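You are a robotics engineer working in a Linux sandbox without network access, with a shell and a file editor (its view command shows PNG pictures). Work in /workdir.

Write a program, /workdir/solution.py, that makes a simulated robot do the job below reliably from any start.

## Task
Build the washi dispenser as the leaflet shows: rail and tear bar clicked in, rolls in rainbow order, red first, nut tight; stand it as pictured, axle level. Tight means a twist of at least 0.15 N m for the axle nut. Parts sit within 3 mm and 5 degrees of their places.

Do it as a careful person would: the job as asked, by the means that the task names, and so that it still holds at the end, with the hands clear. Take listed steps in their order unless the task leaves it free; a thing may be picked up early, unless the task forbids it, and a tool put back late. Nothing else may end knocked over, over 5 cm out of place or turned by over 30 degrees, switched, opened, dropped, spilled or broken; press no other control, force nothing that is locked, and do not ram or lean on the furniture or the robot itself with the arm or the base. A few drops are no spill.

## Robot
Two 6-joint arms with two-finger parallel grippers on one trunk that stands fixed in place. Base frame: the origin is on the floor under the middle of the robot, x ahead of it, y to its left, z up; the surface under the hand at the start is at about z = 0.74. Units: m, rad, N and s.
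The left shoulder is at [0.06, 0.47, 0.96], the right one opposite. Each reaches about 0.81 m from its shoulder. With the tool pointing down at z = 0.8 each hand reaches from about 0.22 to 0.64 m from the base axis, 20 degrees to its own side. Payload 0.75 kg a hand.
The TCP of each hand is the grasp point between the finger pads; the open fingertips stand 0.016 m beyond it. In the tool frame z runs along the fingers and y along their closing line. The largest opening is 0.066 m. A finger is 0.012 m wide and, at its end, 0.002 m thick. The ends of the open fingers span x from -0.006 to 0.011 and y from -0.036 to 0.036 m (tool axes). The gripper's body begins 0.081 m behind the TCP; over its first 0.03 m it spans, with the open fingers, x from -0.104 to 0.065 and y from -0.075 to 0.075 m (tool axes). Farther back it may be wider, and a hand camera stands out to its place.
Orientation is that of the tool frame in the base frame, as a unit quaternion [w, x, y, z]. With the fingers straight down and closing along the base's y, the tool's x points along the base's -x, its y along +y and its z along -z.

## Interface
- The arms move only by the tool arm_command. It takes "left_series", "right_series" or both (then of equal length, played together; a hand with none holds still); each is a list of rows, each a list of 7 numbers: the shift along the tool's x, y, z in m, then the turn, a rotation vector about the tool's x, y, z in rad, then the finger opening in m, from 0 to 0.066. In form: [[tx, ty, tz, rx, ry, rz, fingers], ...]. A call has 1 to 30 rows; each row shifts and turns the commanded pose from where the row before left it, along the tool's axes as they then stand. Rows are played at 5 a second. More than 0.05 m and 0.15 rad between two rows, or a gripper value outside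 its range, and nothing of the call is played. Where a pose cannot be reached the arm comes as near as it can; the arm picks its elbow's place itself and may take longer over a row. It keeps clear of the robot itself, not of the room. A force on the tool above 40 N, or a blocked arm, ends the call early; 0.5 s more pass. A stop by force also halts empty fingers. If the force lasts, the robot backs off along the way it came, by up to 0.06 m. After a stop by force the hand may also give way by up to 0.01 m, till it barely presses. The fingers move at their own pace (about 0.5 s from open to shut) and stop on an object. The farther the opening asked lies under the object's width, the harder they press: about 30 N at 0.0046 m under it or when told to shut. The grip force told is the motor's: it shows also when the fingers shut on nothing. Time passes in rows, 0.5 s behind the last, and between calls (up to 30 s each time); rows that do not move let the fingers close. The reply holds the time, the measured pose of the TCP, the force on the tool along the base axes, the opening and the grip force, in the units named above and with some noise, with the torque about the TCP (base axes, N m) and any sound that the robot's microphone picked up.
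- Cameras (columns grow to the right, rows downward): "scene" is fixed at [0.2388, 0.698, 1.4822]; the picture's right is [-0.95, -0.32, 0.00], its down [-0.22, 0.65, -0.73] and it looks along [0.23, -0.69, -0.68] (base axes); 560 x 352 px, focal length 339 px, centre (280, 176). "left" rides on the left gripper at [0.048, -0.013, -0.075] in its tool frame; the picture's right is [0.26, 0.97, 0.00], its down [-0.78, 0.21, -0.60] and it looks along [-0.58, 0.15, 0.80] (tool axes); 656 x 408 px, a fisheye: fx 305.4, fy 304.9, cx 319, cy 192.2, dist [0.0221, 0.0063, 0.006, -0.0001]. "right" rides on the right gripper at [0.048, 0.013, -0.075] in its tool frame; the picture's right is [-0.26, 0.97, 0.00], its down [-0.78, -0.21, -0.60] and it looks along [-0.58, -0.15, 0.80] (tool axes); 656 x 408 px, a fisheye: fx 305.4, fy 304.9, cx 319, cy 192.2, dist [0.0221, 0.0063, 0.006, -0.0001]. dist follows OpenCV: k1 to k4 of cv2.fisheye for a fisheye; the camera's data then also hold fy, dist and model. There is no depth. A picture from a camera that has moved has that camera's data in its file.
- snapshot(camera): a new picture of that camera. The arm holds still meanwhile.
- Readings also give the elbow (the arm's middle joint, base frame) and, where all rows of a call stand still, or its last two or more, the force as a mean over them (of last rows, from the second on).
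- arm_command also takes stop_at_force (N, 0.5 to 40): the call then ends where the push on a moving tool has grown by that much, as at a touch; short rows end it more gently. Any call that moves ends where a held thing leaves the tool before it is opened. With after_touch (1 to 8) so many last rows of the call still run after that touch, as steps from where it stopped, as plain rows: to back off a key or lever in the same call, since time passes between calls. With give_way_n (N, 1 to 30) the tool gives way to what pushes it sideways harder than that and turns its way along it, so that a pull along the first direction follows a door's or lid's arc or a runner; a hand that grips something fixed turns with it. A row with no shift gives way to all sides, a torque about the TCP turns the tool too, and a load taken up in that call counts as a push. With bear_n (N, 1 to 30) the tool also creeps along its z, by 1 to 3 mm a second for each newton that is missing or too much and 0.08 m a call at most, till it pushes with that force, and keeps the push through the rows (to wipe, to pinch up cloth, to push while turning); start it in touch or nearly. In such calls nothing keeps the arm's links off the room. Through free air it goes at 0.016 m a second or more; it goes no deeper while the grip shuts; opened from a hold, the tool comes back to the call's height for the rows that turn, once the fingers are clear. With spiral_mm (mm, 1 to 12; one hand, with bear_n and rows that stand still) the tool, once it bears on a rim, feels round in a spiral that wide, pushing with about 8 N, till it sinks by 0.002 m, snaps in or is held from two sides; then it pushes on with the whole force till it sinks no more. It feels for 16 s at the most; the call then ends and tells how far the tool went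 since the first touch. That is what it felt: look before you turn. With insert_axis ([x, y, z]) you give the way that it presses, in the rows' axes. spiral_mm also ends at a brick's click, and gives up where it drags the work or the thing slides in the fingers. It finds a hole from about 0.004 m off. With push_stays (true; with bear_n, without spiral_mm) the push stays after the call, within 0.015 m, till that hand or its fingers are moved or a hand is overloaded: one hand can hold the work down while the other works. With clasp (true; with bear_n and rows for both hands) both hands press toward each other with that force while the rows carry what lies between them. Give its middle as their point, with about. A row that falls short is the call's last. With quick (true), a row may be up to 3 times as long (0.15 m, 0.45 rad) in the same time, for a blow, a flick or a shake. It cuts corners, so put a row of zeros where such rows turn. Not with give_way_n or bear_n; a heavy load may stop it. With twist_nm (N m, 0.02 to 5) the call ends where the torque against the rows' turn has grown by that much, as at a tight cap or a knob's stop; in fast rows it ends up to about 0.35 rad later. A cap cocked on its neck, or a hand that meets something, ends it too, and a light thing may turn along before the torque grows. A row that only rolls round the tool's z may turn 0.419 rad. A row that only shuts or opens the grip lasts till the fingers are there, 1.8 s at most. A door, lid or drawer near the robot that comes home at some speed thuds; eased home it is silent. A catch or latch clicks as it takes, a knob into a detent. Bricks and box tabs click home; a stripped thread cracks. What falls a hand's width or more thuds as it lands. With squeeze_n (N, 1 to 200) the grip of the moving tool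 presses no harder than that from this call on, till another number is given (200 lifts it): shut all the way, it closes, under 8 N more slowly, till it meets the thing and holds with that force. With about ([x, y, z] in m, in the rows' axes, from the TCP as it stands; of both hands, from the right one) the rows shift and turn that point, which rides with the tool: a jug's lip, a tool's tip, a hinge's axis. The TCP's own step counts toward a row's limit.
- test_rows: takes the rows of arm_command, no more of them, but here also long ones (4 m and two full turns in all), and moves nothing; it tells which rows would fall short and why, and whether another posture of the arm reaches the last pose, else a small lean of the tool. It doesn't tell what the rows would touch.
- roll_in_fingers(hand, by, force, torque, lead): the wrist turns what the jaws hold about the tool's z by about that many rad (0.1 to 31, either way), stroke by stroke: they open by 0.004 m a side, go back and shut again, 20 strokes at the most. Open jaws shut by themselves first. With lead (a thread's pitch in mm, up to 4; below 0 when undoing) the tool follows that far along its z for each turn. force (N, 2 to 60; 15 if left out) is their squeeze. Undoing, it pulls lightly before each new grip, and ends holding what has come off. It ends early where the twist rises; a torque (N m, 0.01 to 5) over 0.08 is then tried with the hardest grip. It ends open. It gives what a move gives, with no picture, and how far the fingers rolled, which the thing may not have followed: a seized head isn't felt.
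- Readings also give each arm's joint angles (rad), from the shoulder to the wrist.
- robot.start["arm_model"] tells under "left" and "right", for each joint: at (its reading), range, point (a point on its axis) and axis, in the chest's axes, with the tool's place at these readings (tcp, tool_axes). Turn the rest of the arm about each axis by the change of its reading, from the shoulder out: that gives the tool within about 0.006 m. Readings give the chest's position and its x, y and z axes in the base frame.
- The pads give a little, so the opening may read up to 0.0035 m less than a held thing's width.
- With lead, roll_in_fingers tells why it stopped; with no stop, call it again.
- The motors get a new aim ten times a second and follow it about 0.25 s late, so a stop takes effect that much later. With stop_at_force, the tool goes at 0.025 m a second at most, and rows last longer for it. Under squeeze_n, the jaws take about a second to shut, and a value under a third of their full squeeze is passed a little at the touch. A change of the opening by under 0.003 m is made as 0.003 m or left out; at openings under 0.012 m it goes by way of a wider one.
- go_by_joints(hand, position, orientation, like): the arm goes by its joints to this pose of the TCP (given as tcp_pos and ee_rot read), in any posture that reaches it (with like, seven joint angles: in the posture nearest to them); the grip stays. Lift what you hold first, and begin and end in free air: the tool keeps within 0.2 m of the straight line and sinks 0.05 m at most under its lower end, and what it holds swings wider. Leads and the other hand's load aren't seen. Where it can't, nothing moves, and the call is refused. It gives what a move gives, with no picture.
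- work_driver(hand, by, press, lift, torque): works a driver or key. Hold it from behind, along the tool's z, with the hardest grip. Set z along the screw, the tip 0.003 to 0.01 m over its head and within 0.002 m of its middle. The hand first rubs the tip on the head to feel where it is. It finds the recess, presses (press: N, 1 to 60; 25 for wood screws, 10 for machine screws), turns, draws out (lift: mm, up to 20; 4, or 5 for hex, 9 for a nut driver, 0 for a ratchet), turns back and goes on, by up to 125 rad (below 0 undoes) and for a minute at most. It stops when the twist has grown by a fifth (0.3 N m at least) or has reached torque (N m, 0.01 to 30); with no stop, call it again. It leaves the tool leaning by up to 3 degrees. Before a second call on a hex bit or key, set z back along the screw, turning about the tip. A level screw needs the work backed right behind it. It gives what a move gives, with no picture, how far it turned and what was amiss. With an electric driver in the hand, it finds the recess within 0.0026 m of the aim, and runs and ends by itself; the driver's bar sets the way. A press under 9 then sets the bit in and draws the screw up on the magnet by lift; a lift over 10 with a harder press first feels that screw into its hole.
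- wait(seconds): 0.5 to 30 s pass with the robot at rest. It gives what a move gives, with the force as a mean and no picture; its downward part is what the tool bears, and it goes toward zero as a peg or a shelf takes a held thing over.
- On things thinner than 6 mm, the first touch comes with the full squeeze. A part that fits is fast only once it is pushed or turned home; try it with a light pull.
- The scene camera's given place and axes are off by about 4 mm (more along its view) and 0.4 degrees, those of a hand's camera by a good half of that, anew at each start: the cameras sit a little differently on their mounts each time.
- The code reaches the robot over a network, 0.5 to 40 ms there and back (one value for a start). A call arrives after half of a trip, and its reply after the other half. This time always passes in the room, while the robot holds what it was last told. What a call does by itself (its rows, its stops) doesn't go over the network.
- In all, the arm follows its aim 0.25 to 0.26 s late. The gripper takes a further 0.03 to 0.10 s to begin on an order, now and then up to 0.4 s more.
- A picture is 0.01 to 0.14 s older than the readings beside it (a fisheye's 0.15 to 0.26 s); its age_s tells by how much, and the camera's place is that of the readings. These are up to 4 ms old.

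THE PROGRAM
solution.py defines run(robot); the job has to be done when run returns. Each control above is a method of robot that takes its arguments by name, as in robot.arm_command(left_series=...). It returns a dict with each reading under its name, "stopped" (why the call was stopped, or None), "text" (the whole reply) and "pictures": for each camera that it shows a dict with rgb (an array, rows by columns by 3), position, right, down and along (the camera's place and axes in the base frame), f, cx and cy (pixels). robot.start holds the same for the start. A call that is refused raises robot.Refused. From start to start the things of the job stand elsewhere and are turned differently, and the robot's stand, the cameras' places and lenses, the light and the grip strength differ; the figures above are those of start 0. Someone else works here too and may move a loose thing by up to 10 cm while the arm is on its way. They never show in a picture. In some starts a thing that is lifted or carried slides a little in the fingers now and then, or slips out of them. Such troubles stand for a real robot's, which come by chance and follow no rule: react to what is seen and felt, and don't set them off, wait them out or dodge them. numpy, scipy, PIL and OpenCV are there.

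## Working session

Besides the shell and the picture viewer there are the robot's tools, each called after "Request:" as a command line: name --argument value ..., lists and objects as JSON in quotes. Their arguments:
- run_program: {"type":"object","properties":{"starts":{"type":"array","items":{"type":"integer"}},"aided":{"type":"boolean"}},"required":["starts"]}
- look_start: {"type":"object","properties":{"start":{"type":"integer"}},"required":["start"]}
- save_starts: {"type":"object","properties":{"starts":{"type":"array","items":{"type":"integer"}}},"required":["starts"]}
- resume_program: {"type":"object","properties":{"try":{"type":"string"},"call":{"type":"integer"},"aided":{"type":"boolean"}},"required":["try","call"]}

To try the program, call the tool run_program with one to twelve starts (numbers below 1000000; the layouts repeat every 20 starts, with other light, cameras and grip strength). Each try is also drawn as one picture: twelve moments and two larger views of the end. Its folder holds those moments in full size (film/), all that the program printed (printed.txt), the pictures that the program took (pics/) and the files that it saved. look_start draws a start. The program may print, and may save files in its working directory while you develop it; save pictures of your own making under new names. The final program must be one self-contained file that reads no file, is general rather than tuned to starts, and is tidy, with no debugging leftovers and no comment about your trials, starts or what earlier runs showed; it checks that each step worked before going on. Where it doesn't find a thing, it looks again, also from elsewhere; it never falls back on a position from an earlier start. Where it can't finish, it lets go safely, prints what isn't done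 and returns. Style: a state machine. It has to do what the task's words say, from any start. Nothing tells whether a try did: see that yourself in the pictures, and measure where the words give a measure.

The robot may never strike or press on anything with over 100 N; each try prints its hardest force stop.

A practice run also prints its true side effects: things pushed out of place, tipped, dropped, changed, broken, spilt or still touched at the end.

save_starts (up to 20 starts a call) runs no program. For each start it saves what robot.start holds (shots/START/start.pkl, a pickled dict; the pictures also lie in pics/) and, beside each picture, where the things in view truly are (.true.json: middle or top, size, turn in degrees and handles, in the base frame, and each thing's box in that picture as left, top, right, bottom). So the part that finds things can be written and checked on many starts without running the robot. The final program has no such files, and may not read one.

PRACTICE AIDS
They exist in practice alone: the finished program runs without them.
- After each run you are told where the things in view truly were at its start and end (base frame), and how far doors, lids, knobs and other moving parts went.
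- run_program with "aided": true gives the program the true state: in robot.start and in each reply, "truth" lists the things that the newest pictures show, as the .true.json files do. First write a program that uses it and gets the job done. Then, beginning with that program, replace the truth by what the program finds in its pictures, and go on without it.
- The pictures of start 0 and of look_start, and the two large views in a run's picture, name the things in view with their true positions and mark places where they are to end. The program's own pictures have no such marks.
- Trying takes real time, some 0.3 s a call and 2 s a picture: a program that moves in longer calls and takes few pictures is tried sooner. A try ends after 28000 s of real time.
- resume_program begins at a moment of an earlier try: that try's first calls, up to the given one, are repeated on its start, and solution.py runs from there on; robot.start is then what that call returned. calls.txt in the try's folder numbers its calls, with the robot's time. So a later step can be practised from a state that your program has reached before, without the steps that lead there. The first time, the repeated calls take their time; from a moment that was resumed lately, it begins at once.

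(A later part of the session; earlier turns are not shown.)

```bash
cd /workdir; cat src/25_search.py src/30_arm.py
```

```text
def matches(picture, camera, model, rest, yaws, floor, cell, most=5):
    """The poses on the bench at which a model's outline, seen from above, best matches a picture."""
    rows = np.vstack([part.edges(carry(inverse(rest), 10 * Z)) for part in model])
    points, outward = carry(rest, rows[:, :3]), unit(rows[:, 6:9] @ rest[:2, :3].T)
    height = np.median(points[:, 2])
    level = np.abs(points[:, 2] - height) < 4 * MM
    colours, colour_of = np.unique(rows[level, 9:], axis=0, return_inverse=True)

    grid = np.stack(np.meshgrid(*(np.arange(*ends, cell) for ends in BENCH), floor + height, indexing="ij"), axis=3)
    pixels = picture.project(carry(inverse(camera), grid[:, :, 0]))
    above, shown = cv2.GaussianBlur(picture.colours(pixels), (0, 0), 0.8), picture.shows(pixels)
    border = int(length(points[:, :2]).max() / cell) + 2
    falls = []
    for colour in colours:
        fall = -np.array(np.gradient(above @ colour if colour.any() else 100 * warmth(above)), np.float32)
        fall *= shown / (np.hypot(*fall) + 3)
        falls.append(np.pad(fall, ((0, 0), (border, border), (border, border))))

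    best, best_yaw = np.zeros(shown.shape, np.float32), np.zeros(shown.shape)
    for yaw in yaws:
        turn, score = pose(turn=yaw * Z)[:2, :2], np.zeros_like(best)
        cells = np.rint(points[level, :2] @ turn.T / cell).astype(int) + border
        for (i, j), (a, b), k in zip(cells, outward[level] @ turn.T, colour_of.ravel()):
            fall = falls[k][:, i:i + best.shape[0], j:j + best.shape[1]]
            score += cv2.addWeighted(fall[0], a, fall[1], b, 0)
        best_yaw[score > best] = yaw
        best = np.maximum(best, score)
    peaks = np.argwhere((best > 0) & (best == cv2.dilate(best, np.ones((9, 9)))))
    peaks = sorted(map(tuple, peaks), key=lambda peak: -best[peak])[:most]
    return [pose(grid[peak][0] - height * Z, best_yaw[peak] * Z) @ rest for peak in peaks]


def tape_colour(picture, roll):
    """The colour of the roll that has this pose in the camera's frame, if the picture shows one."""
    pixels = picture.project(carry(roll, np.c_[circle(19.2), np.full(48, ROLL_WIDTH)]))
    red, green, blue = picture.colours(pixels[None])[0].T
    chroma = (2 * red - green - blue + 1j * np.sqrt(3) * (green - blue)) * picture.shows(pixels)
    if abs(chroma.mean()) < 12:
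        return None
    return RAINBOW[np.argmin(np.abs(wrap(HUES - np.angle(chroma.mean()))))]


# -------------------------------------------------------------------- motion

class Setback(Exception):
    """A step did not go as planned."""


def grip_pose(tips, yaw, tilt=0.0):
    """The tool with its finger tips at a point; they point down, and by `tilt` toward `yaw`."""
    return pose(tips, yaw * Z) @ pose(turn=(np.pi - tilt) * Y) @ pose(-TIPS)


def raised(frame, height):
    return pose(height * MM * Z) @ frame


class Arm:
    """Moves one hand to true poses.

    `plan` holds the readings that the joints should have. The aim that is sent leads it by the
    joints' friction and by a bias that is learnt from where the hand comes to rest.
    """

    STIFFNESS = np.array([43, 265, 227, 10, 37, 10])
    RUN_UP = np.array([4, 9, 6, 0, -12, 4]) * 1e-3

    def __init__(self, robot, world, side):
        self.robot, self.world, self.side, self.chain = robot, world, side, world.chains[side]
        self.plan = self.aim = self.joints
        self.bias, self.way = np.zeros(6), np.zeros(6)
        self.grip, self.reply = OPEN, robot.start

    @property
    def joints(self):
        return self.world.joints[self.side]

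    @property
    def tool(self):
        return self.world.where(self.side)

    @property
    def tips(self):
        return carry(self.tool, TIPS)

    @property
    def planned(self):
        return self.world.hand(self.side, self.plan)[0]

    @property
    def opening(self):
        return self.world.openings[self.side]

    def bearing(self, point):
        return np.arctan2(*(point - self.chain.shoulder)[1::-1])

    def margin(self, *tools):
        return min(self.chain.margin(self.world.joints_for(self.side, tool)) for tool in tools)

    def reaches(self, *tools):
        return self.margin(*tools) > 0.08

    def leaning(self, tips, yaw, least=0):
        """The most upright tool that reaches a point, and some way above it."""
        for tilt in range(least, 45, 3):
            tool = grip_pose(tips, yaw, tilt * DEG)
            if self.margin(tool, raised(tool, 25)) > 0.15:
                return tool
        raise Setback(f"the {self.side} hand does not reach")

    def viewing(self, point, turn=0, tilt=0, distance=0.32, rise=0.2):
        """The tool whose camera looks at a point, which shows by `rise` above the picture's middle."""
        tool = grip_pose(point, self.bearing(point) + turn * DEG, tilt * DEG)
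        camera = tool @ self.world.mounts[self.side]
        tool = pose(point - carry(camera, distance * unit(Z - rise * Y))) @ tool
        wrist = carry(tool, -Chain.HAND * Z)
        cramped = max(0, 0.15 - (wrist - self.chain.shoulder) @ heading(self.bearing(point)))
        return pose(cramped * heading(self.bearing(point)) + max(0, 0.92 - tool[2, 3]) * Z) @ tool

    def picture(self):
        if self.side not in self.world.pictures:
            data = self.robot.snapshot(camera=self.side)["pictures"][self.side]
            self.world.pictures[self.side] = Picture(self.side, data)
        return self.world.pictures[self.side]

    def take(self, reply):
        self.reply = reply
        self.world.read(reply)

    def rows(self, before, after):
        """The rows that lead from one joint aim to another."""
        step = inverse(self.chain.forward(before)[0]) @ self.chain.forward(after)[0]
        if length(step[:3, 3]) < 0.045 and length(turn_of(step)) < 0.145 and length(after - before) < 0.5:
            return [[*map(float, step[:3, 3]), *map(float, turn_of(step)), float(self.grip)]]
        return self.rows(before, (before + after) / 2) + self.rows((before + after) / 2, after)

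    def send(self, aims, **options):
        """Plays joint aims, a row or more for each."""
        rows = [row for ends in zip((self.aim, *aims), aims) for row in self.rows(*ends)]
        self.aim = aims[-1]
        for first in range(0, len(rows), 30):
            self.take(self.robot.arm_command(**{self.side + "_series": rows[first:first + 30]}, **options))
            self.check()

    def check(self):
        if self.reply["stopped"] or "out of reach" in self.reply["text"]:
            self.plan = self.aim = self.joints
            raise Setback(f"the {self.side} hand was stopped: {self.reply['stopped'] or 'out of reach'}")

    def lead(self, joints, push=0.0):
        """The aim that takes the joints from the plan on to these readings, and pushes down (N)."""
        self.way, self.plan = np.clip(self.way + (joints - self.plan) / 1e-3, -1, 1), joints
        lever = length((self.chain.forward(joints)[0][:3, 3] - self.chain.shoulder)[:2])
        friction = self.way * [4, 26 * lever, 8, 1.5, 1.5, 5] * 1e-3
        return joints + self.bias + friction - (push and push * self.slopes()[2] / self.STIFFNESS)

    def follow(self, path, learn=0.0, **options):
        self.send([self.lead(joints) for joints in (*path, path[-1])], **options)
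        lag = self.plan - self.joints
        self.bias = self.bias + learn * lag / max(1, np.max(np.abs(lag)) / 0.025)

    def line(self, start, goal, step):
        """The readings along a straight line between two poses, every so many mm."""
        turn, shift = turn_of(goal @ inverse(start)), goal[:3, 3] - start[:3, 3]
        count = int(max(length(shift), 0.3 * length(turn)) / MM / step) + 1
        path = np.array([self.world.joints_for(self.side, pose(share * shift) @ turned(share * turn, start[:3, 3]) @ start)
                         for share in np.linspace(0, 1, count + 1)])
        if np.max(np.abs(np.diff(path[:, 5]))) > 3:
            path[:, 5] = np.linspace(path[0, 5], path[-1, 5], count + 1)
        path[:, 5] = np.clip(path[:, 5], Chain.LOW[5], Chain.HIGH[5])
        return path[1:]

    def move(self, *goals, step=25, learn=0.0, **options):
        """Goes through poses on straight lines."""
        path = [joints for ends in zip((self.planned, *goals), goals) for joints in self.line(*ends, step)]
        self.follow(path, learn, **options)

    def swing(self, goal):
        """Goes to a pose joint by joint, which also works through a straight wrist."""
        aim = self.lead(self.world.joints_for(self.side, goal))
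        tool, mirror = self.chain.forward(aim)[0], -1 if self.side == "left" else 1
        change = np.insert((aim - self.joints) * [mirror, 1, 1, mirror, 1, mirror], 2, 0)
        self.plan = self.joints
        self.take(self.robot.go_by_joints(
            hand=self.side, position=tool[:3, 3].tolist(),
            orientation=np.roll(Rotation.from_matrix(tool[:3, :3]).as_quat(), 1).tolist(),
            like=(self.reply[self.side + "_joint angles"] + change).tolist()))
        self.check()
        self.plan, self.aim = self.world.joints_for(self.side, goal), aim

    def travel(self, goal, height):
        """Goes to a pose, crossing over with the finger tips at least this high."""
        if np.max(np.abs(self.world.joints_for(self.side, goal) - self.plan)) < 0.02:
            return
        over = [pose(max(0, height - carry(tool, TIPS)[2]) * Z) @ tool for tool in (self.planned, goal)]
        self.move(*over, goal, step=30, learn=0.5)

    def hop(self, goal, learn=0.0):
        """Backs off a little and comes down on a pose, so that each joint always arrives the same way."""
        joints = self.world.joints_for(self.side, goal)
        self.follow([joints - share * self.RUN_UP for share in (1, 1, 0.6, 0.3, 0)], learn)

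    def miss(self, goal, point=TIPS):
        return (carry(self.tool, point) - carry(goal, point)) / MM

    def settle(self, goal, point=TIPS, within=1.0):
        """Hops in free air until a point of the tool is within so many mm of its goal."""
        bias = self.bias
            self.hop(goal, learn=max(0.3, 0.8 - 0.25 * tried))
            if length(self.miss(goal, point) * [1, 1, 0.6]) < within * (1 + 0.1 * tried):
                return
            if length(self.slopes() @ (self.bias - bias)) > 16 * MM:
                break
        self.bias = bias
        raise Setback(f"the {self.side} hand does not get to its place")

    def slopes(self):
        """How the finger tips move with each joint."""
        return (adjoint(pose(-self.tips)) @ self.chain.forward(self.joints)[1])[:3]

    def press(self, goal, forces, wiggle=0):
        """Pushes straight down with one force after the other, keeping over a pose. Yields after each."""
        drift = np.zeros(6)
        for force in forces:
            drift[:3] -= 0.5 * np.linalg.solve(self.slopes()[:, :3], self.miss(goal) * [MM, MM, 0])
            self.plan = self.world.joints_for(self.side, raised(goal, self.miss(goal)[2]))
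            aim = self.lead(self.plan, force) + drift
            turns = (0.5, 1, 0.5, 0, -0.5, -1, -0.5, 0) if wiggle else (0,)
            self.send([(self.aim + aim) / 2, aim, *(aim + [0, 0, 0, 0, 0, turn * wiggle * DEG] for turn in turns)])
            yield force

    def sink(self, goal, force, most, wiggle=0):
        """Comes down on a pose and pushes lightly until the hand rests. Tells how many mm it sank below."""
        self.hop(goal)
        sunk = -np.inf
        for _ in self.press(goal, [force] * 8, wiggle):
            before, sunk = sunk, -self.miss(goal)[2]
            if sunk > most or sunk < before + 0.5:
                break
        return sunk

    def ease(self):
        """Stops pushing."""
        self.send([self.lead(self.plan)] * 2)

    def fingers(self, opening, squeeze=200):
        self.grip = opening
        self.send([self.aim] * 3, squeeze_n=squeeze)
```

```bash
cd /workdir; cat src/40_bench.py
```

```text
# -------------------------------------------------------------------- skills

@cache
def hand_points(opening):
    """Points on the fingers and under the gripper's body, in the tool's frame, and the room that each needs."""
    shares = np.array([(a, b, c) for a in np.linspace(0, 1, 5) for b in (0, 1) for c in (0, 0.08, 0.16, 0.3, 0.5, 0.75, 1)])
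    across, out, up = shares.T[:, :, None]
    fingers = []
    for sign in (-1, 1):
        tip, root = Finger(sign, opening).corners.reshape(2, 4, 3)
        corners = [(1 - up) * low + up * high for low, high in zip(tip, root)]
        fingers.append(corners[0] + across * (corners[1] - corners[0]) + out * (corners[3] - corners[0]))
    body = [(x, y, -81) for x in range(-104, 66, 12) for y in range(-72, 73, 12)]
    camera = [(x, y, -58) for x in range(30, 70, 12) for y in range(-30, 31, 12)]
    points = np.vstack([*fingers, np.array(body + camera) * MM])
    return points, np.where(points[:, 2] < -50 * MM, 8 * MM, 0)


class Bench:
    """What the two hands can do with the parts: see, find, fetch, thread and set down."""

    OVERHEAD = TABLE + 150 * MM
    FACING = -58 * DEG

    def __init__(self, robot):
        self.world = World(robot.start)
        self.left, self.right = self.arms = [Arm(robot, self.world, side) for side in SIDES]
        self.homes, self.last_seen = {}, {}

    def hands_for(self, name):
        """The hand that works on a part, and the one that looks on."""
        return self.arms if PARTS[name].side == "left" else self.arms[::-1]

    def load(self, arm):
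        """The part that a hand has taken, if any."""
        return next((name for name in self.world.anchors if self.world.parents[name] == arm.side), None)

    def holds(self, arm, name):
        return self.load(arm) == name and -2.5 < arm.opening / MM - PARTS[name].width < 4

    def lose(self, name):
        self.last_seen[name] = self.world.where(name)[:3, 3]
        self.world.forget(name)

    def site(self, yaw=FACING, ahead=0.0, outline=PLATE):
        """The place between the trays that suits both arms best."""
        x = max(self.world.where("parts tray")[0, 3] - 0.09, 0.33) + ahead
        corners = np.c_[outline, np.zeros(len(outline))]

        def cost(frame):
            gap = min(self.world.gap(tray, carry(frame, corners)).min() for tray in TRAYS)
            left, right = (length((frame[:3, 3] - arm.chain.shoulder)[:2]) for arm in self.arms)
            return max(left, right + 0.05) + 3 * max(0, 0.02 - gap)

        return min((pose((x, y, TABLE), yaw * Z) for y in np.arange(-0.15, 0.15, 0.005)), key=cost)

    # moving

    def travel(self, arm, goal):
        """Takes a hand and its load to a pose, over all that stands on the bench."""
        name = self.load(arm)
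        hang = max(0, arm.tips[2] - self.world.where(name)[2, 3]) if name else 0
        arm.travel(goal, self.OVERHEAD + hang)

    def stand_by(self, arm):
        """Takes a hand out of the other's way, to where its camera sees the dispenser."""
        goal = arm.viewing(carry(self.site(), (-0.02, 0, 0.06)), tilt=25, distance=0.38, rise=0)
        if arm.plan[4] < 0:
            arm.fingers(OPEN)
            arm.move(raised(arm.planned, (self.OVERHEAD - arm.tips[2]) / MM + 50), step=10)
            arm.swing(goal)
        self.open(arm)
        self.travel(arm, goal)

    def open(self, arm):
        if not self.load(arm) and arm.grip < OPEN:
            self.travel(arm, raised(arm.planned, max(0, self.OVERHEAD - arm.tips[2]) / MM))
            arm.fingers(OPEN)

    # seeing

    def guesses(self, name):
        """How a thing may have moved since it was last seen."""
        anchor, parent = self.world.anchors[name], self.world.parents[name]
        if parent in SIDES:
            grip, down = inverse(anchor) @ pose(TIPS), -self.world.where(parent)[2, :3]
            slid = spread([2, 0.5, 3], [2, 7, 2], grip)
            return [(anchor, spread(0.3, 0.7, grip))] + [(pose(way * MM * down) @ anchor, slid) for way in (0, 5, 10, 16, -6)]
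        if parent:
            return [(anchor, spread(0.1, 0.2)), (anchor, spread([0.4, 0.4, 2], [1, 3, 0.3]))]
        return [(anchor, spread([size, size, 0], [0, 0, size], upright(anchor))) for size in (0.1, 4)]

    def look(self, arm, name, moved=True):
        """Whether a hand's camera shows a thing near where it was; None if it cannot tell."""
        return self.world.see(arm.picture(), name, self.guesses(name)[:None if moved else 1])

    def watch(self, name):
        """Looks at a thing with both cameras. False if it should show and does not."""
        own, other = self.hands_for(name)
        first = self.look(own, name)
        seen = first, self.look(other, name, moved=not (first and self.load(own) == name))
        return True in seen or False not in seen

    def track(self, name):
        """Looks at the axle or the dispenser. If it has gone from its place, finds it and tells False."""
        if self.watch(name):
            return True
        self.last_seen[name] = self.world.where(name)[:3, 3]
        self.find(name)
        return False

    def nudged(self, size=1.0):
        """Allows for the dispenser having been touched."""
        self.world.loosen("axle", spread([size, size, 0], [0, 0, size], upright(self.world.where("axle"))))

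    def spot(self, arm, name):
        """Searches a hand's picture for a part, anywhere on the bench."""
        world, picture, camera = self.world, arm.picture(), self.world.camera(arm.side)[0]
        frames = [self.homes[name]] if name in self.homes else []
        roofed = world.knows("end plate") and world.parents["end plate"] == name
        for rest, period in [] if name in STANDS else [(np.eye(4), PARTS[name].period)] + RESTS.get(name, []):
            yaws = np.arange(0, period or 1, 6) * DEG
            for frame in matches(picture, camera, world.models["dispenser" if roofed else name], rest, yaws, MAT, 2 * MM):
                ray = frame[:3, 3] - camera[:3, 3]
                frames.append(pose((world.floor(frame[:3, 3]) - MAT) * ray / ray[2]) @ frame)
        others = [world.where(other)[:3, 3] for other in world.anchors
                  if other in PARTS and name not in (other, world.parents[other])]
        frames = [frame for frame in frames if all(length(frame[:3, 3] - other) > 20 * MM for other in others)
                  and (name not in RAINBOW or tape_colour(picture, inverse(camera) @ frame) == name)]
        if not frames:
            return False
        unsure = [6, 6, 8 if name == "end plate" else 0.3], [0.3, 0.3, 4]
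        known = world.knows(name)
        if not known:
            world.put(name, frames[0], spread(0, 1.5 if name in STANDS else 0))
        found = world.see(picture, name, [(frame, spread(*unsure, upright(frame))) for frame in frames],
                          0.45 if name in STANDS else 0.7)
        if not (found or known):
            world.forget(name)
        return found

    def find(self, name):
        """Looks for a part from one place after the other."""
        own, other = self.hands_for(name)
        trays = {arm: self.world.where(tray)[:3, 3] for arm, tray in zip(self.arms, TRAYS)}
        middle = [self.site(ahead=ahead)[:3, 3] for ahead in (0.12, 0)]
        views = [(own, trays[own]), *((arm, point) for arm in (own, other) for point in middle), (other, trays[other])]
        if name in self.last_seen:
            views.insert(0, (own, np.r_[self.last_seen[name][:2], TABLE]))
        for turn in (0, 45, -45):
            for arm, point in views:
                self.stand_by(other if arm is own else own)
                self.open(arm)
                self.travel(arm, arm.viewing(point, turn))
                if self.spot(arm, name):
                    self.stand_by(other)
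                    return
        raise Setback(f"the {name} is nowhere to be seen")

    # handling

    def clearance(self, tool, opening, solids=None):
        """How many mm a hand at this pose keeps off the things that stand on the bench."""
        points, room = hand_points(opening * MM)
        solids = solids or self.world.solids(np.eye(4), but=(*SIDES, *map(self.load, self.arms)))
        points = carry(tool, points)
        return min(np.min(np.max(points @ planes[:, :3].T + planes[:, 3], axis=1) - room) for planes in solids) / MM

    def choose_grasp(self, arm, name, destination):
        """The best tool pose for taking a part, in the part's frame; `destination` tells where it leads."""
        part, frame = PARTS[name], self.world.where(name)
        solids = self.world.solids(np.eye(4), but=SIDES)
        tips = carry(frame, np.array(part.grip) * MM)
        yaws = yaw_of(frame) + np.arange(part.facing, part.facing + 360, 180 if part.flat else 15) * DEG
        best, chosen = -np.inf, None
        for tilt in range(0, 50, 4):
            lowest = self.world.floor(tips) + (2 + 5 * np.sin(tilt * DEG)) * MM
            for yaw in yaws:
                worth = -tilt - 4 * abs(wrap(yaw - arm.bearing(tips)))
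                tool = grip_pose(np.r_[tips[:2], max(tips[2], lowest)], yaw, tilt * DEG)
                if worth <= best or not arm.reaches(tool, raised(tool, part.lift)):
                    continue
                margin = arm.margin(tool, destination(inverse(frame) @ tool))
                worth -= 50 * np.clip(0.35 - margin, 0, 0.35) + 60 * (margin < 0.1)
                worth -= 25 * max(0, 3 - self.clearance(tool, part.opening, solids))
                if worth > best:
                    best, chosen = worth, inverse(frame) @ tool
        if chosen is None:
            raise Setback(f"the {name} is out of reach")
        return chosen

    def approach(self, arm, name, grasp):
        """Brings the open fingers down round a part. False as soon as it is not where it was."""
        def goal(height=0):
            return raised(self.world.where(name) @ grasp, height)

        self.travel(arm, goal(55))
        if not self.look(arm, name):
            return False
        arm.fingers(PARTS[name].opening * MM)
        arm.settle(goal(42 if PARTS[name].grip[2] > 50 else 24), within=1.5)
        if self.look(arm, name) is False:
            return False
        arm.move(goal(5), step=10)
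        arm.settle(goal(), within=1.2)
        if self.look(arm, name) is False:
            return False
        if length(arm.miss(goal())) > 1.8:
            arm.settle(goal(), within=1.2)
        return True

    def fetch(self, name, destination):
        """Takes a part and lifts it clear."""
        world, part, (arm, other) = self.world, PARTS[name], self.hands_for(name)
        self.stand_by(other)
        for _ in range(3):
            self.open(arm)
            if not world.knows(name):
                self.find(name)
            grasp = self.choose_grasp(arm, name, destination)
            if self.approach(arm, name, grasp):
                break
            self.last_seen[name] = world.where(name)[:3, 3]
            self.find(name)
        else:
            raise Setback(f"the {name} does not show from near")
        arm.fingers(0, part.squeeze)
        self.homes[name], held = world.where(name), world.where(name, arm.side)
        grip = carry(grasp, TIPS)
        world.put(name, pose((TIPS - carry(held, grip)) * Y) @ held, spread(1, 2, pose(grip)), arm.side)
        self.check_hold(arm, name)
        arm.move(raised(arm.planned, part.lift), step=6)
        self.check_hold(arm, name)

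    def shift(self, name, yaw, ahead=0.0, outline=PLATE):
        """Carries the axle or the dispenser low over the bench to its site, in stages if need be."""
        world, arm, site, lift = self.world, self.right, self.site(yaw, ahead, outline), PARTS[name].lift
        for _ in range(4):
            if not world.knows(name):
                self.find(name)
            if not self.holds(arm, name):
                off = inverse(site) @ world.where(name)
                if length(off[:3, 3]) < 20 * MM and length(turn_of(off)) < 15 * DEG:
                    return
                self.fetch(name, lambda grasp: raised(site @ grasp, lift))
            grasp = inverse(world.where(name, arm.side))
            turns = sorted(np.arange(-180, 180, 30) * DEG, key=abs)
            stages = (self.site(yaw + turn, ahead + more, outline) for more in (0, 0.06, 0.12) for turn in turns)
            stage = next((stage for stage in stages if arm.reaches(stage @ grasp)), self.homes[name])
            arm.move(raised(stage @ grasp, lift), step=10, learn=0.5)
            self.set_down(arm, name, stage)
            self.track(name)
        raise Setback(f"the {name} does not get to its place")

    def check_hold(self, arm, name):
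        if not self.holds(arm, name):
            raise Setback(f"the {name} is not in the fingers")

    def let_go(self, arm, name, frame, parent=None):
        """Opens the fingers on a part that is now at this pose, and lifts them off it."""
        arm.ease()
        arm.fingers(PARTS[name].opening * MM)
        self.world.put(name, frame, spread([0.5, 0.5, 1], 1) if parent else spread([2, 2, 0.2], [0.05, 0.05, 2]), parent)
        arm.move(raised(arm.planned, max(20, (self.OVERHEAD - arm.tips[2]) / MM)), step=10)

    def set_down(self, arm, name, frame):
        """Puts a held part on the bench, from just above this pose."""
        self.look(arm, name)
        goal = frame @ inverse(self.world.where(name, arm.side))
        arm.move(raised(goal, 8), step=8)
        arm.sink(raised(goal, 1), 1.5, 6)
        self.let_go(arm, name, frame)

    def put_back(self, arm, name):
        self.travel(arm, raised(self.homes[name] @ inverse(self.world.where(name, arm.side)), PARTS[name].lift))
        self.set_down(arm, name, self.homes[name])

    def seat(self, name, held):
        """A part's pose in the dispenser, given how it sits in the hand."""
        part = PARTS[name]
        yaw = yaw_of(grip_pose(0 * Z, part.facing * DEG) @ held) / DEG
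        if part.period:
            yaw = part.period * round(yaw / part.period)
        return pose(np.array(part.seat) * MM, yaw * DEG * Z)

    def over_seat(self, name, held, height):
        """The tool that holds a part over its seat, with its foot at this height (mm)."""
        return raised(self.world.where("axle") @ self.seat(name, held), height - PARTS[name].seat[2]) @ inverse(held)

    def thread(self, arm, name):
        """Starts a held part on the axle or in its socket, by light pecks that spread out.

        A rod first touches the plate beside its socket, which gives the level that it must sink below.
        """
        world, part = self.world, PARTS[name]

        def goal(height):
            return self.over_seat(name, world.where(name, arm.side), height)

        def take_aim():
            self.check_hold(arm, name)
            if not self.track("axle"):
                raise Setback("the dispenser has moved")
            seen = self.watch(name)
            if not arm.reaches(goal(part.mouth)):
                raise Setback(f"the {name} sits askew in the fingers")
            return seen

        self.nudged(0.5)
        self.travel(arm, goal(145))
        seen = take_aim()
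        arm.move(goal(145), goal(part.mouth + 22))
        if not (take_aim() or seen):
            raise Setback(f"the {name} does not show in the hand")
        rod, level = name in STANDS, 0.0
        for tried in range(13):
            aside = 0.5 * np.sqrt(max(0, tried - rod - 3)) * heading(2.4 * tried)
            aside = pose(MM * (8 * world.where("axle")[:3, 1] if rod and not level else aside))
            arm.move(aside @ goal(part.mouth + 8), step=8)
            arm.settle(aside @ goal(part.mouth + 3.5), world.where(name, arm.side)[:3, 3], within=1.4)
            take_aim()
            sunk = arm.sink(aside @ goal(part.mouth), 2.5, 16 if rod else 5)
            self.check_hold(arm, name)
            if 3.5 < (level - arm.tips[2]) / MM < 12 if rod else sunk > min(3, (part.mouth - part.seat[2]) / 3):
                return
            if rod:
                level = max(level, arm.tips[2] * (sunk < 16))
                world.anchors[name] = world.anchors[name] @ pose((sunk - 0.5) * MM * Z)
            arm.move(raised(arm.planned, 6), step=3)
            self.nudged(0.5)
        raise Setback(f"the {name} does not go on")
```

```bash
cd /workdir; cat src/50_job.py
```

```text
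# ------------------------------------------------------------- state machine

class State(Enum):
    SURVEY = "find the parts"
    PLACE_BASE = "stand the axle between the arms"
    FETCH = "take the next part"
    FIT = "put the part in its place"
    CHECK = "see that the part is in its place"
    CLICK = "click the part in"
    HOLD = "hold the dispenser"
    RUN_DOWN = "run the nut down"
    TIGHTEN = "tighten the nut"
    RECLICK = "click the bar in again after it has popped out"
    MAKE_ROOM = "set the dispenser where it has room to be tipped"
    LAY_DOWN = "stand the dispenser with its axle level"
    INSPECT = "see that the dispenser stands as pictured"
    RECOVER = "get the hands free"
    GIVE_UP = "let go"
    DONE = "done"


class Job(Bench):
    """Each state does its step, checks it and names the next state. A setback leads to RECOVER."""

    SETBACKS_PER_STEP = 6
    SNUG, TIGHT = 0.09, 0.15    # N m
    BEGINS_AT = {State.FETCH: State.PLACE_BASE, State.FIT: State.PLACE_BASE, State.CLICK: State.CHECK,
                 State.RUN_DOWN: State.HOLD, State.TIGHTEN: State.HOLD, State.RECLICK: State.MAKE_ROOM,
                 State.LAY_DOWN: State.INSPECT}

    def __init__(self, robot):
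        super().__init__(robot)
        self.robot = robot
        self.todo = [name for name in PARTS if PARTS[name].mouth]
        self.state, self.failed, self.setbacks, self.trouble = State.SURVEY, None, 0, ""
        self.clicked = self.tight = False

    def run(self):
        while self.state is not State.DONE:
            self.step()

    def step(self):
        try:
            self.state = getattr(self, "on_" + self.state.name.lower())()
        except (Setback, self.robot.Refused) as trouble:
            self.setbacks, self.trouble = self.setbacks + 1, str(trouble)
            if self.state is not State.RECOVER:
                self.failed = self.state
            self.state = State.RECOVER if self.setbacks <= self.SETBACKS_PER_STEP else State.GIVE_UP

    def next_part(self):
        self.todo.pop(0)
        self.setbacks = 0
        return State.PLACE_BASE if self.todo else State.HOLD

    def on_survey(self):
        """Finds the trays, learns the arms' errors from several views of them, and finds the parts."""
        for arm, tray in zip(self.arms, TRAYS):
            self.world.see_fingers(arm.picture())
            self.find_tray(arm, tray)
        for arm, tray in zip(self.arms[::-1], TRAYS[::-1]):
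            for turn, tilt, distance in ((0, 0, 0.34), (60, 0, 0.34), (-60, 0, 0.34), (0, -22, 0.28), (0, 14, 0.4)):
                self.travel(arm, arm.viewing(self.world.where(tray)[:3, 3], turn, tilt, distance, 0))
                self.look(arm, tray)
            self.stand_by(arm)
            self.look(arm, tray)
        self.last_seen["axle"] = self.site(ahead=0.1)[:3, 3]
        self.homes.update({name: self.world.where("parts tray") @ pose(at) for name, at in STANDS.items()})
        for name in (*RAINBOW, "axle", *STANDS, "end plate", "nut"):
            if not self.world.knows(name):
                self.find(name)
        return State.PLACE_BASE

    def find_tray(self, arm, tray):
        world, guess = self.world, np.r_[0.42, 0.55 * arm.chain.shoulder[1], TABLE]
        for turn in (0, 30, -30, None):
            frames = matches(arm.picture(), world.camera(arm.side)[0], MODELS[tray], np.eye(4),
                             np.arange(-120, -59, 6) * DEG, TABLE, 8 * MM, most=3)
            guesses = [(frame, spread([20, 20, 0.2], [0.05, 0.05, 5])) for frame in frames if frame[1, 3] * guess[1] > 0]
            world.put(tray, pose(guess), spread(0, 0))
            if world.see(arm.picture(), tray, guesses, 0.6):
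                return
            if turn is not None:
                self.travel(arm, arm.viewing(guess, turn, distance=0.4))
        raise Setback(f"the {tray} is nowhere to be seen")

    def on_place_base(self):
        """Brings the axle within the reach of both arms, its plate's sockets toward the left one."""
        if RAINBOW[-1] in self.todo and self.load(self.right) in (None, "axle"):
            self.shift("axle", self.FACING)
        return State.FETCH

    def on_fetch(self):
        name = self.todo[0]
        arm = self.hands_for(name)[0]
        if not self.holds(arm, name):
            if name == "end plate":
                self.look_down(arm, name)
            self.fetch(name, lambda grasp: self.over_seat(name, inverse(grasp), 125))
        return State.FIT

    def look_down(self, arm, name):
        """Looks at the dispenser from above, as the hand stands when it puts this part on."""
        base = self.world.where("axle")
        yaw = yaw_of(base) + PARTS[name].facing * DEG
        self.stand_by(self.hands_for(name)[1])
        self.open(arm)
        self.travel(arm, grip_pose(carry(base, (*np.array(PARTS[name].seat[:2]) * MM, 0.155)) - 0.03 * heading(yaw), yaw))
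        self.nudged()
        if not self.track("axle"):
            raise Setback("the dispenser has moved")

    def on_fit(self):
        name = self.todo[0]
        arm, part = self.hands_for(name)[0], PARTS[name]
        self.thread(arm, name)
        held = self.world.where(name, arm.side)
        if name in RAINBOW:
            tools = [self.over_seat(name, held, height) for height in range(max(part.seat[2] + 3, 57), 91, 3)]
            arm.move(next((tool for tool in tools if self.clearance(tool, part.opening) > 2), tools[-1]), step=6)
        elif name == "end plate":
            self.lower_plate(arm, held)
        elif name in STANDS:
            self.clicked = self.push_home(arm, arm.tool, (3, 8, 12, 15, 18))
        else:
            list(arm.press(arm.planned, [3.5]))
        self.let_go(arm, name, self.seat(name, held), "axle")
        return State.CHECK

    def push_home(self, arm, goal, forces):
        """Pushes a rod down harder and harder. True if it snaps in or bears it all, False if the fingers slide."""
        heights, clicks = [], self.world.clicks
        for force in arm.press(goal, forces):
            heights.append(arm.miss(goal)[2])
            heard = self.world.clicks > clicks
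            slid = heights[-1] < heights[0] - 4.5 or length(arm.miss(goal)[:2]) > 5
            if heard or slid:
                break
        list(arm.press(goal, (force / 2, 0)))
        return heard or not slid

    def lower_plate(self, arm, held):
        """Turns the end plate to and fro on the stud until it sinks over the rail and the bar."""
        tops = (SOCKET_FLOOR + ROD_LENGTH) / MM
        arm.move(self.over_seat("end plate", held, tops + 2), step=2)
        for wiggle in (0, 1.5, 1.5, 3, 3):
            if arm.sink(self.over_seat("end plate", held, tops), 2.5, 7, wiggle) > 4:
                return
        raise Setback("the end plate does not go over the rail and the bar")

    def on_check(self):
        world, name = self.world, self.todo[0]
        arm, seat = self.hands_for(name)[0], pose(np.array(PARTS[name].seat) * MM)
        if name == "end plate":
            seat = seat @ turned(-4 * DEG * Y, -14 * MM * X)
        loose = name in STANDS and not self.clicked
        world.put(name, seat, spread([0.6, 0.6, 1], [1, 3 if loose or name == "end plate" else 1, 0.5]), "axle")
        self.look_down(arm, name)
        seen = [world.see(hand.picture(), name, self.guesses(name), SUPPORT[name] + 0.1) for hand in self.arms]
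        if True not in seen or not -8 * MM < world.where(name, "axle")[2, 3] - seat[2, 3] < 4 * MM:
            world.forget(name)
            raise Setback(f"the {name} is not in its place")
        if loose:
            return State.CLICK
        if name in STANDS:
            self.merge(name, Post(MODELS[name][0].corners[:, :2] + seat[:2, 3], PLATE_THICK, AXLE_TOP, WARM))
        if name in RAINBOW:
            self.merge(name, Post(circle(22), seat[2, 3], seat[2, 3] + ROLL_WIDTH, None))
        return self.next_part()

    def merge(self, name, *shapes):
        """From now on a part counts as a piece of the dispenser."""
        self.world.models["axle"] = [*self.world.models["axle"], *shapes]
        self.world.forget(name)

    def on_click(self):
        self.push_on_top(self.todo[0], self.world.where(self.todo[0]))
        self.clicked = True
        return State.CHECK

    def push_on_top(self, name, frame):
        """Clicks a rod in with the finger tips on its top."""
        arm = self.right
        goal = arm.leaning(carry(frame, ROD_LENGTH * Z), yaw_of(frame) + np.pi)
        self.travel(arm, raised(goal, 14))
        arm.fingers(3 * MM)
        arm.settle(raised(goal, 6))
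        if arm.sink(goal, 2.5, 4) > 4:
            raise Setback(f"the fingers miss the top of the {name}")
        if not self.push_home(arm, goal, range(5, 27, 3)):
            raise Setback(f"the {name} does not click in")

    def on_hold(self):
        """The left hand comes down round the end plate, takes it beside the axle and bears on it lightly."""
        world, arm = self.world, self.left

        def hold(height):
            tips = carry(world.where("end plate"), np.array([-9, -3, 4.5]) * MM)
            return raised(grip_pose(tips, yaw_of(world.where("axle")), 87 * DEG), height)

        self.look_down(self.right, "nut")
        self.stand_by(self.right)
        arm.swing(hold(100))
        arm.move(hold(32), learn=0.5)
        arm.settle(hold(24), within=1.5)
        arm.move(hold(5), step=6)
        arm.settle(hold(0), within=1.2)
        arm.fingers(0)
        list(arm.press(arm.tool, [2.5]))
        self.travel(self.right, raised(self.at_nut(), 25))
        self.right.fingers(PARTS["nut"].opening * MM)
        return State.RUN_DOWN

    def on_run_down(self):
        """Turns the nut in long strokes until it has resisted twice."""
        resisted = 0
        for _ in range(18):
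            resisted = (resisted + 1) * self.turn_nut(self.SNUG, 200, 8)
            if resisted >= 2 and self.world.where("nut", "axle")[2, 3] < AXLE_TOP + PLATE_THICK + 2 * MM:
                return State.TIGHTEN
        raise Setback("the nut does not get down to the end plate")

    def on_tighten(self):
        """Turns the nut in short strokes until it is felt to be tight, and then as hard as the fingers can."""
        world = self.world
        self.tight = any(self.turn_nut(self.TIGHT, 48, 4) for _ in range(6))
        for _ in range(2):
            self.turn_nut(2 * self.TIGHT, 48, 4)
        self.stand_by(self.right)
        self.stand_by(self.left)
        world.put("dispenser", world.where("axle"), spread([4, 4, 0.5], [0.3, 0.3, 4]))
        for name in ("nut", "end plate", "axle"):
            world.forget(name)
        self.setbacks = 0
        return State.RECLICK if world.clicks < len(STANDS) else State.MAKE_ROOM

    def grip_nut(self):
        world, arm = self.world, self.right
        if abs(self.left.opening / MM - PARTS["end plate"].width) > 2.5:
            raise Setback("the left hand has not got the end plate")
        if arm.tips[2] < carry(world.where("axle"), STUD_TOP * Z)[2] + 8 * MM:
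            arm.move(self.at_nut(), step=45)
        self.nudged(1.5)
        world.loosen("nut", spread([0, 0, 0.7], 0))
        world.loosen("end plate", spread([0, 0, 0.5], [0, 1, 0]))
        self.look(arm, "end plate")
        if not self.look(arm, "nut"):
            raise Setback("the nut does not show on the axle")
        arm.settle(self.at_nut(), within=1.3)
        self.shut_on_nut()

    def shut_on_nut(self):
        self.right.fingers(0)
        if abs(self.right.opening / MM - PARTS["nut"].width) > 2:
            raise Setback("the nut is not in the fingers")

    def at_nut(self, turn=0):
        """The right tool on the nut, so many degrees into a clockwise stroke."""
        nut = self.world.where("nut")[:3, 3]
        return grip_pose(nut + 3 * MM * Z, self.right.bearing(nut) + (37 - turn) * DEG)

    def turn_nut(self, twist, by, pace):
        """One stroke of so many degrees, so many a row. True if the nut stops it with this twist, or holds out."""
        self.grip_nut()
        resisted = False
        try:
            self.right.move(*map(self.at_nut, range(pace, by + 1, pace)), step=45, twist_nm=twist)
        except Setback as stop:
            slipped = "left the tool" in str(stop)
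            resisted = "torque grew" in str(stop) or slipped and twist <= self.SNUG
            if not (resisted or slipped):
                raise
        self.right.fingers((PARTS["nut"].opening + 6) * MM)
        return resisted

    def on_reclick(self):
        """Well clear of the trunk, the left hand draws the bar back a little, and the right one pushes it home."""
        world, arm = self.world, self.left
        self.shift("dispenser", self.FACING, 0.38 - self.site()[0, 3])
        self.look_at_dispenser()
        goal, outside = (world.where("dispenser") @ grip_pose(BAR_AT + np.array([x, 0, 76]) * MM, 0, 78 * DEG)
                         for x in (5, -35))
        arm.swing(raised(outside, 120))
        arm.fingers(24 * MM)
        arm.move(raised(outside, 8), learn=0.5)
        arm.settle(outside, within=1.5)
        try:
            arm.move(goal, step=6)
            arm.settle(goal, within=1.2)
            arm.fingers(0)
            arm.move(raised(goal, 4), step=1)
        finally:
            arm.fingers(24 * MM)
            arm.move(outside, step=6)
        if world.clicks < len(STANDS):
            self.look_at_dispenser()
            self.push_on_top("tear bar", world.where("dispenser") @ pose(BAR_AT + 4 * MM * Z))
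        return State.MAKE_ROOM

    def look_at_dispenser(self):
        self.stand_by(self.left)
        self.open(self.right)
        self.travel(self.right, self.right.viewing(carry(self.world.where("dispenser"), 0.06 * Z), distance=0.28))
        self.track("dispenser")
        self.stand_by(self.right)

    def on_make_room(self):
        self.shift("dispenser", -90 * DEG, 0.11, np.vstack([PLATE, PLATE[:2] - [0, STUD_TOP]]))
        return State.LAY_DOWN

    def on_lay_down(self):
        """Takes the dispenser by the nut and tips it over its straight edge."""
        world, arm, nut = self.world, self.right, (STUD_TOP - 4.5 * MM) * Z
        yaw = yaw_of(world.where("dispenser")) + np.pi / 2
        tilt = np.pi - lean_of(arm.leaning(carry(world.where("dispenser"), nut), yaw, least=6))

        def holding(tipped=0.0):
            tips = carry(world.where("dispenser") @ turned(tipped * X, PLATE[0, 1] * Y), nut)
            return grip_pose(tips, yaw, min(tilt + tipped, 42 * DEG)) @ pose(2.5 * MM * Z)

        self.travel(arm, raised(holding(), 25))
        arm.fingers(PARTS["nut"].opening * MM)
        arm.settle(raised(holding(), 14), within=1.5)
        if not self.watch("dispenser"):
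            raise Setback("the dispenser has moved")
        arm.settle(holding())
        self.shut_on_nut()
        arm.move(*(holding(tipped * DEG) for tipped in range(5, 91, 5)), step=6)
        self.let_go(arm, "dispenser", world.where("dispenser") @ LAID)
        return State.INSPECT

    def on_inspect(self):
        self.look_at_dispenser()
        if lean_of(self.world.where("dispenser") @ inverse(LAID)) > 5 * DEG:
            self.state = State.MAKE_ROOM
            raise Setback("the axle is not level")
        print("The dispenser is built and stands with its axle level.")
        if not self.tight:
            print(f"Not sure: the fingers slipped on the nut before they felt {self.TIGHT} N m.")
        if self.world.clicks < len(STANDS):
            print("Not sure: by their sounds, the rail and the bar are not both clicked in.")
        return State.DONE

    def on_recover(self):
        """Frees both hands, keeping what they still hold, and goes back to the step that failed."""
        dropped = False
        for arm in self.arms[::-1]:
            name = self.load(arm)
            if name and not self.holds(arm, name):
                self.lose(name)
                dropped = True
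            if not self.load(arm):
                arm.fingers(min(OPEN, max(arm.grip, arm.opening + 10 * MM, PARTS[name].opening * MM if name else 0)))
            with suppress(Setback):
                arm.ease()
            if self.load(arm) and name not in STANDS:
                self.put_back(arm, name)
            self.stand_by(arm)
        if self.todo and not self.world.knows(self.todo[0]):
            if self.failed is State.CHECK:
                return State.PLACE_BASE
            if self.failed is (State.FIT if dropped else State.FETCH):
                return State.CHECK
        return self.BEGINS_AT.get(self.failed, self.failed)

    def on_give_up(self):
        """Puts back what the hands hold, takes them away and tells what is left to do."""
        for arm in self.arms[::-1]:
            name = self.load(arm)
            try:
                if name and self.holds(arm, name):
                    self.put_back(arm, name)
                else:
                    arm.fingers(min(OPEN, arm.opening + 10 * MM))
                self.stand_by(arm)
            except (Setback, self.robot.Refused) as trouble:
                print(f"The {arm.side} hand stays where it is: {trouble}.")
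        left = [f"fit the {name}" for name in self.todo] + [State.TIGHTEN.value] * (not self.tight)
        print(f"Could not {self.failed.value}: {self.trouble}.")
        print(f"Not done: {', '.join(left + [State.LAY_DOWN.value])}.")
        return State.DONE


def run(robot):
    Job(robot).run()
```

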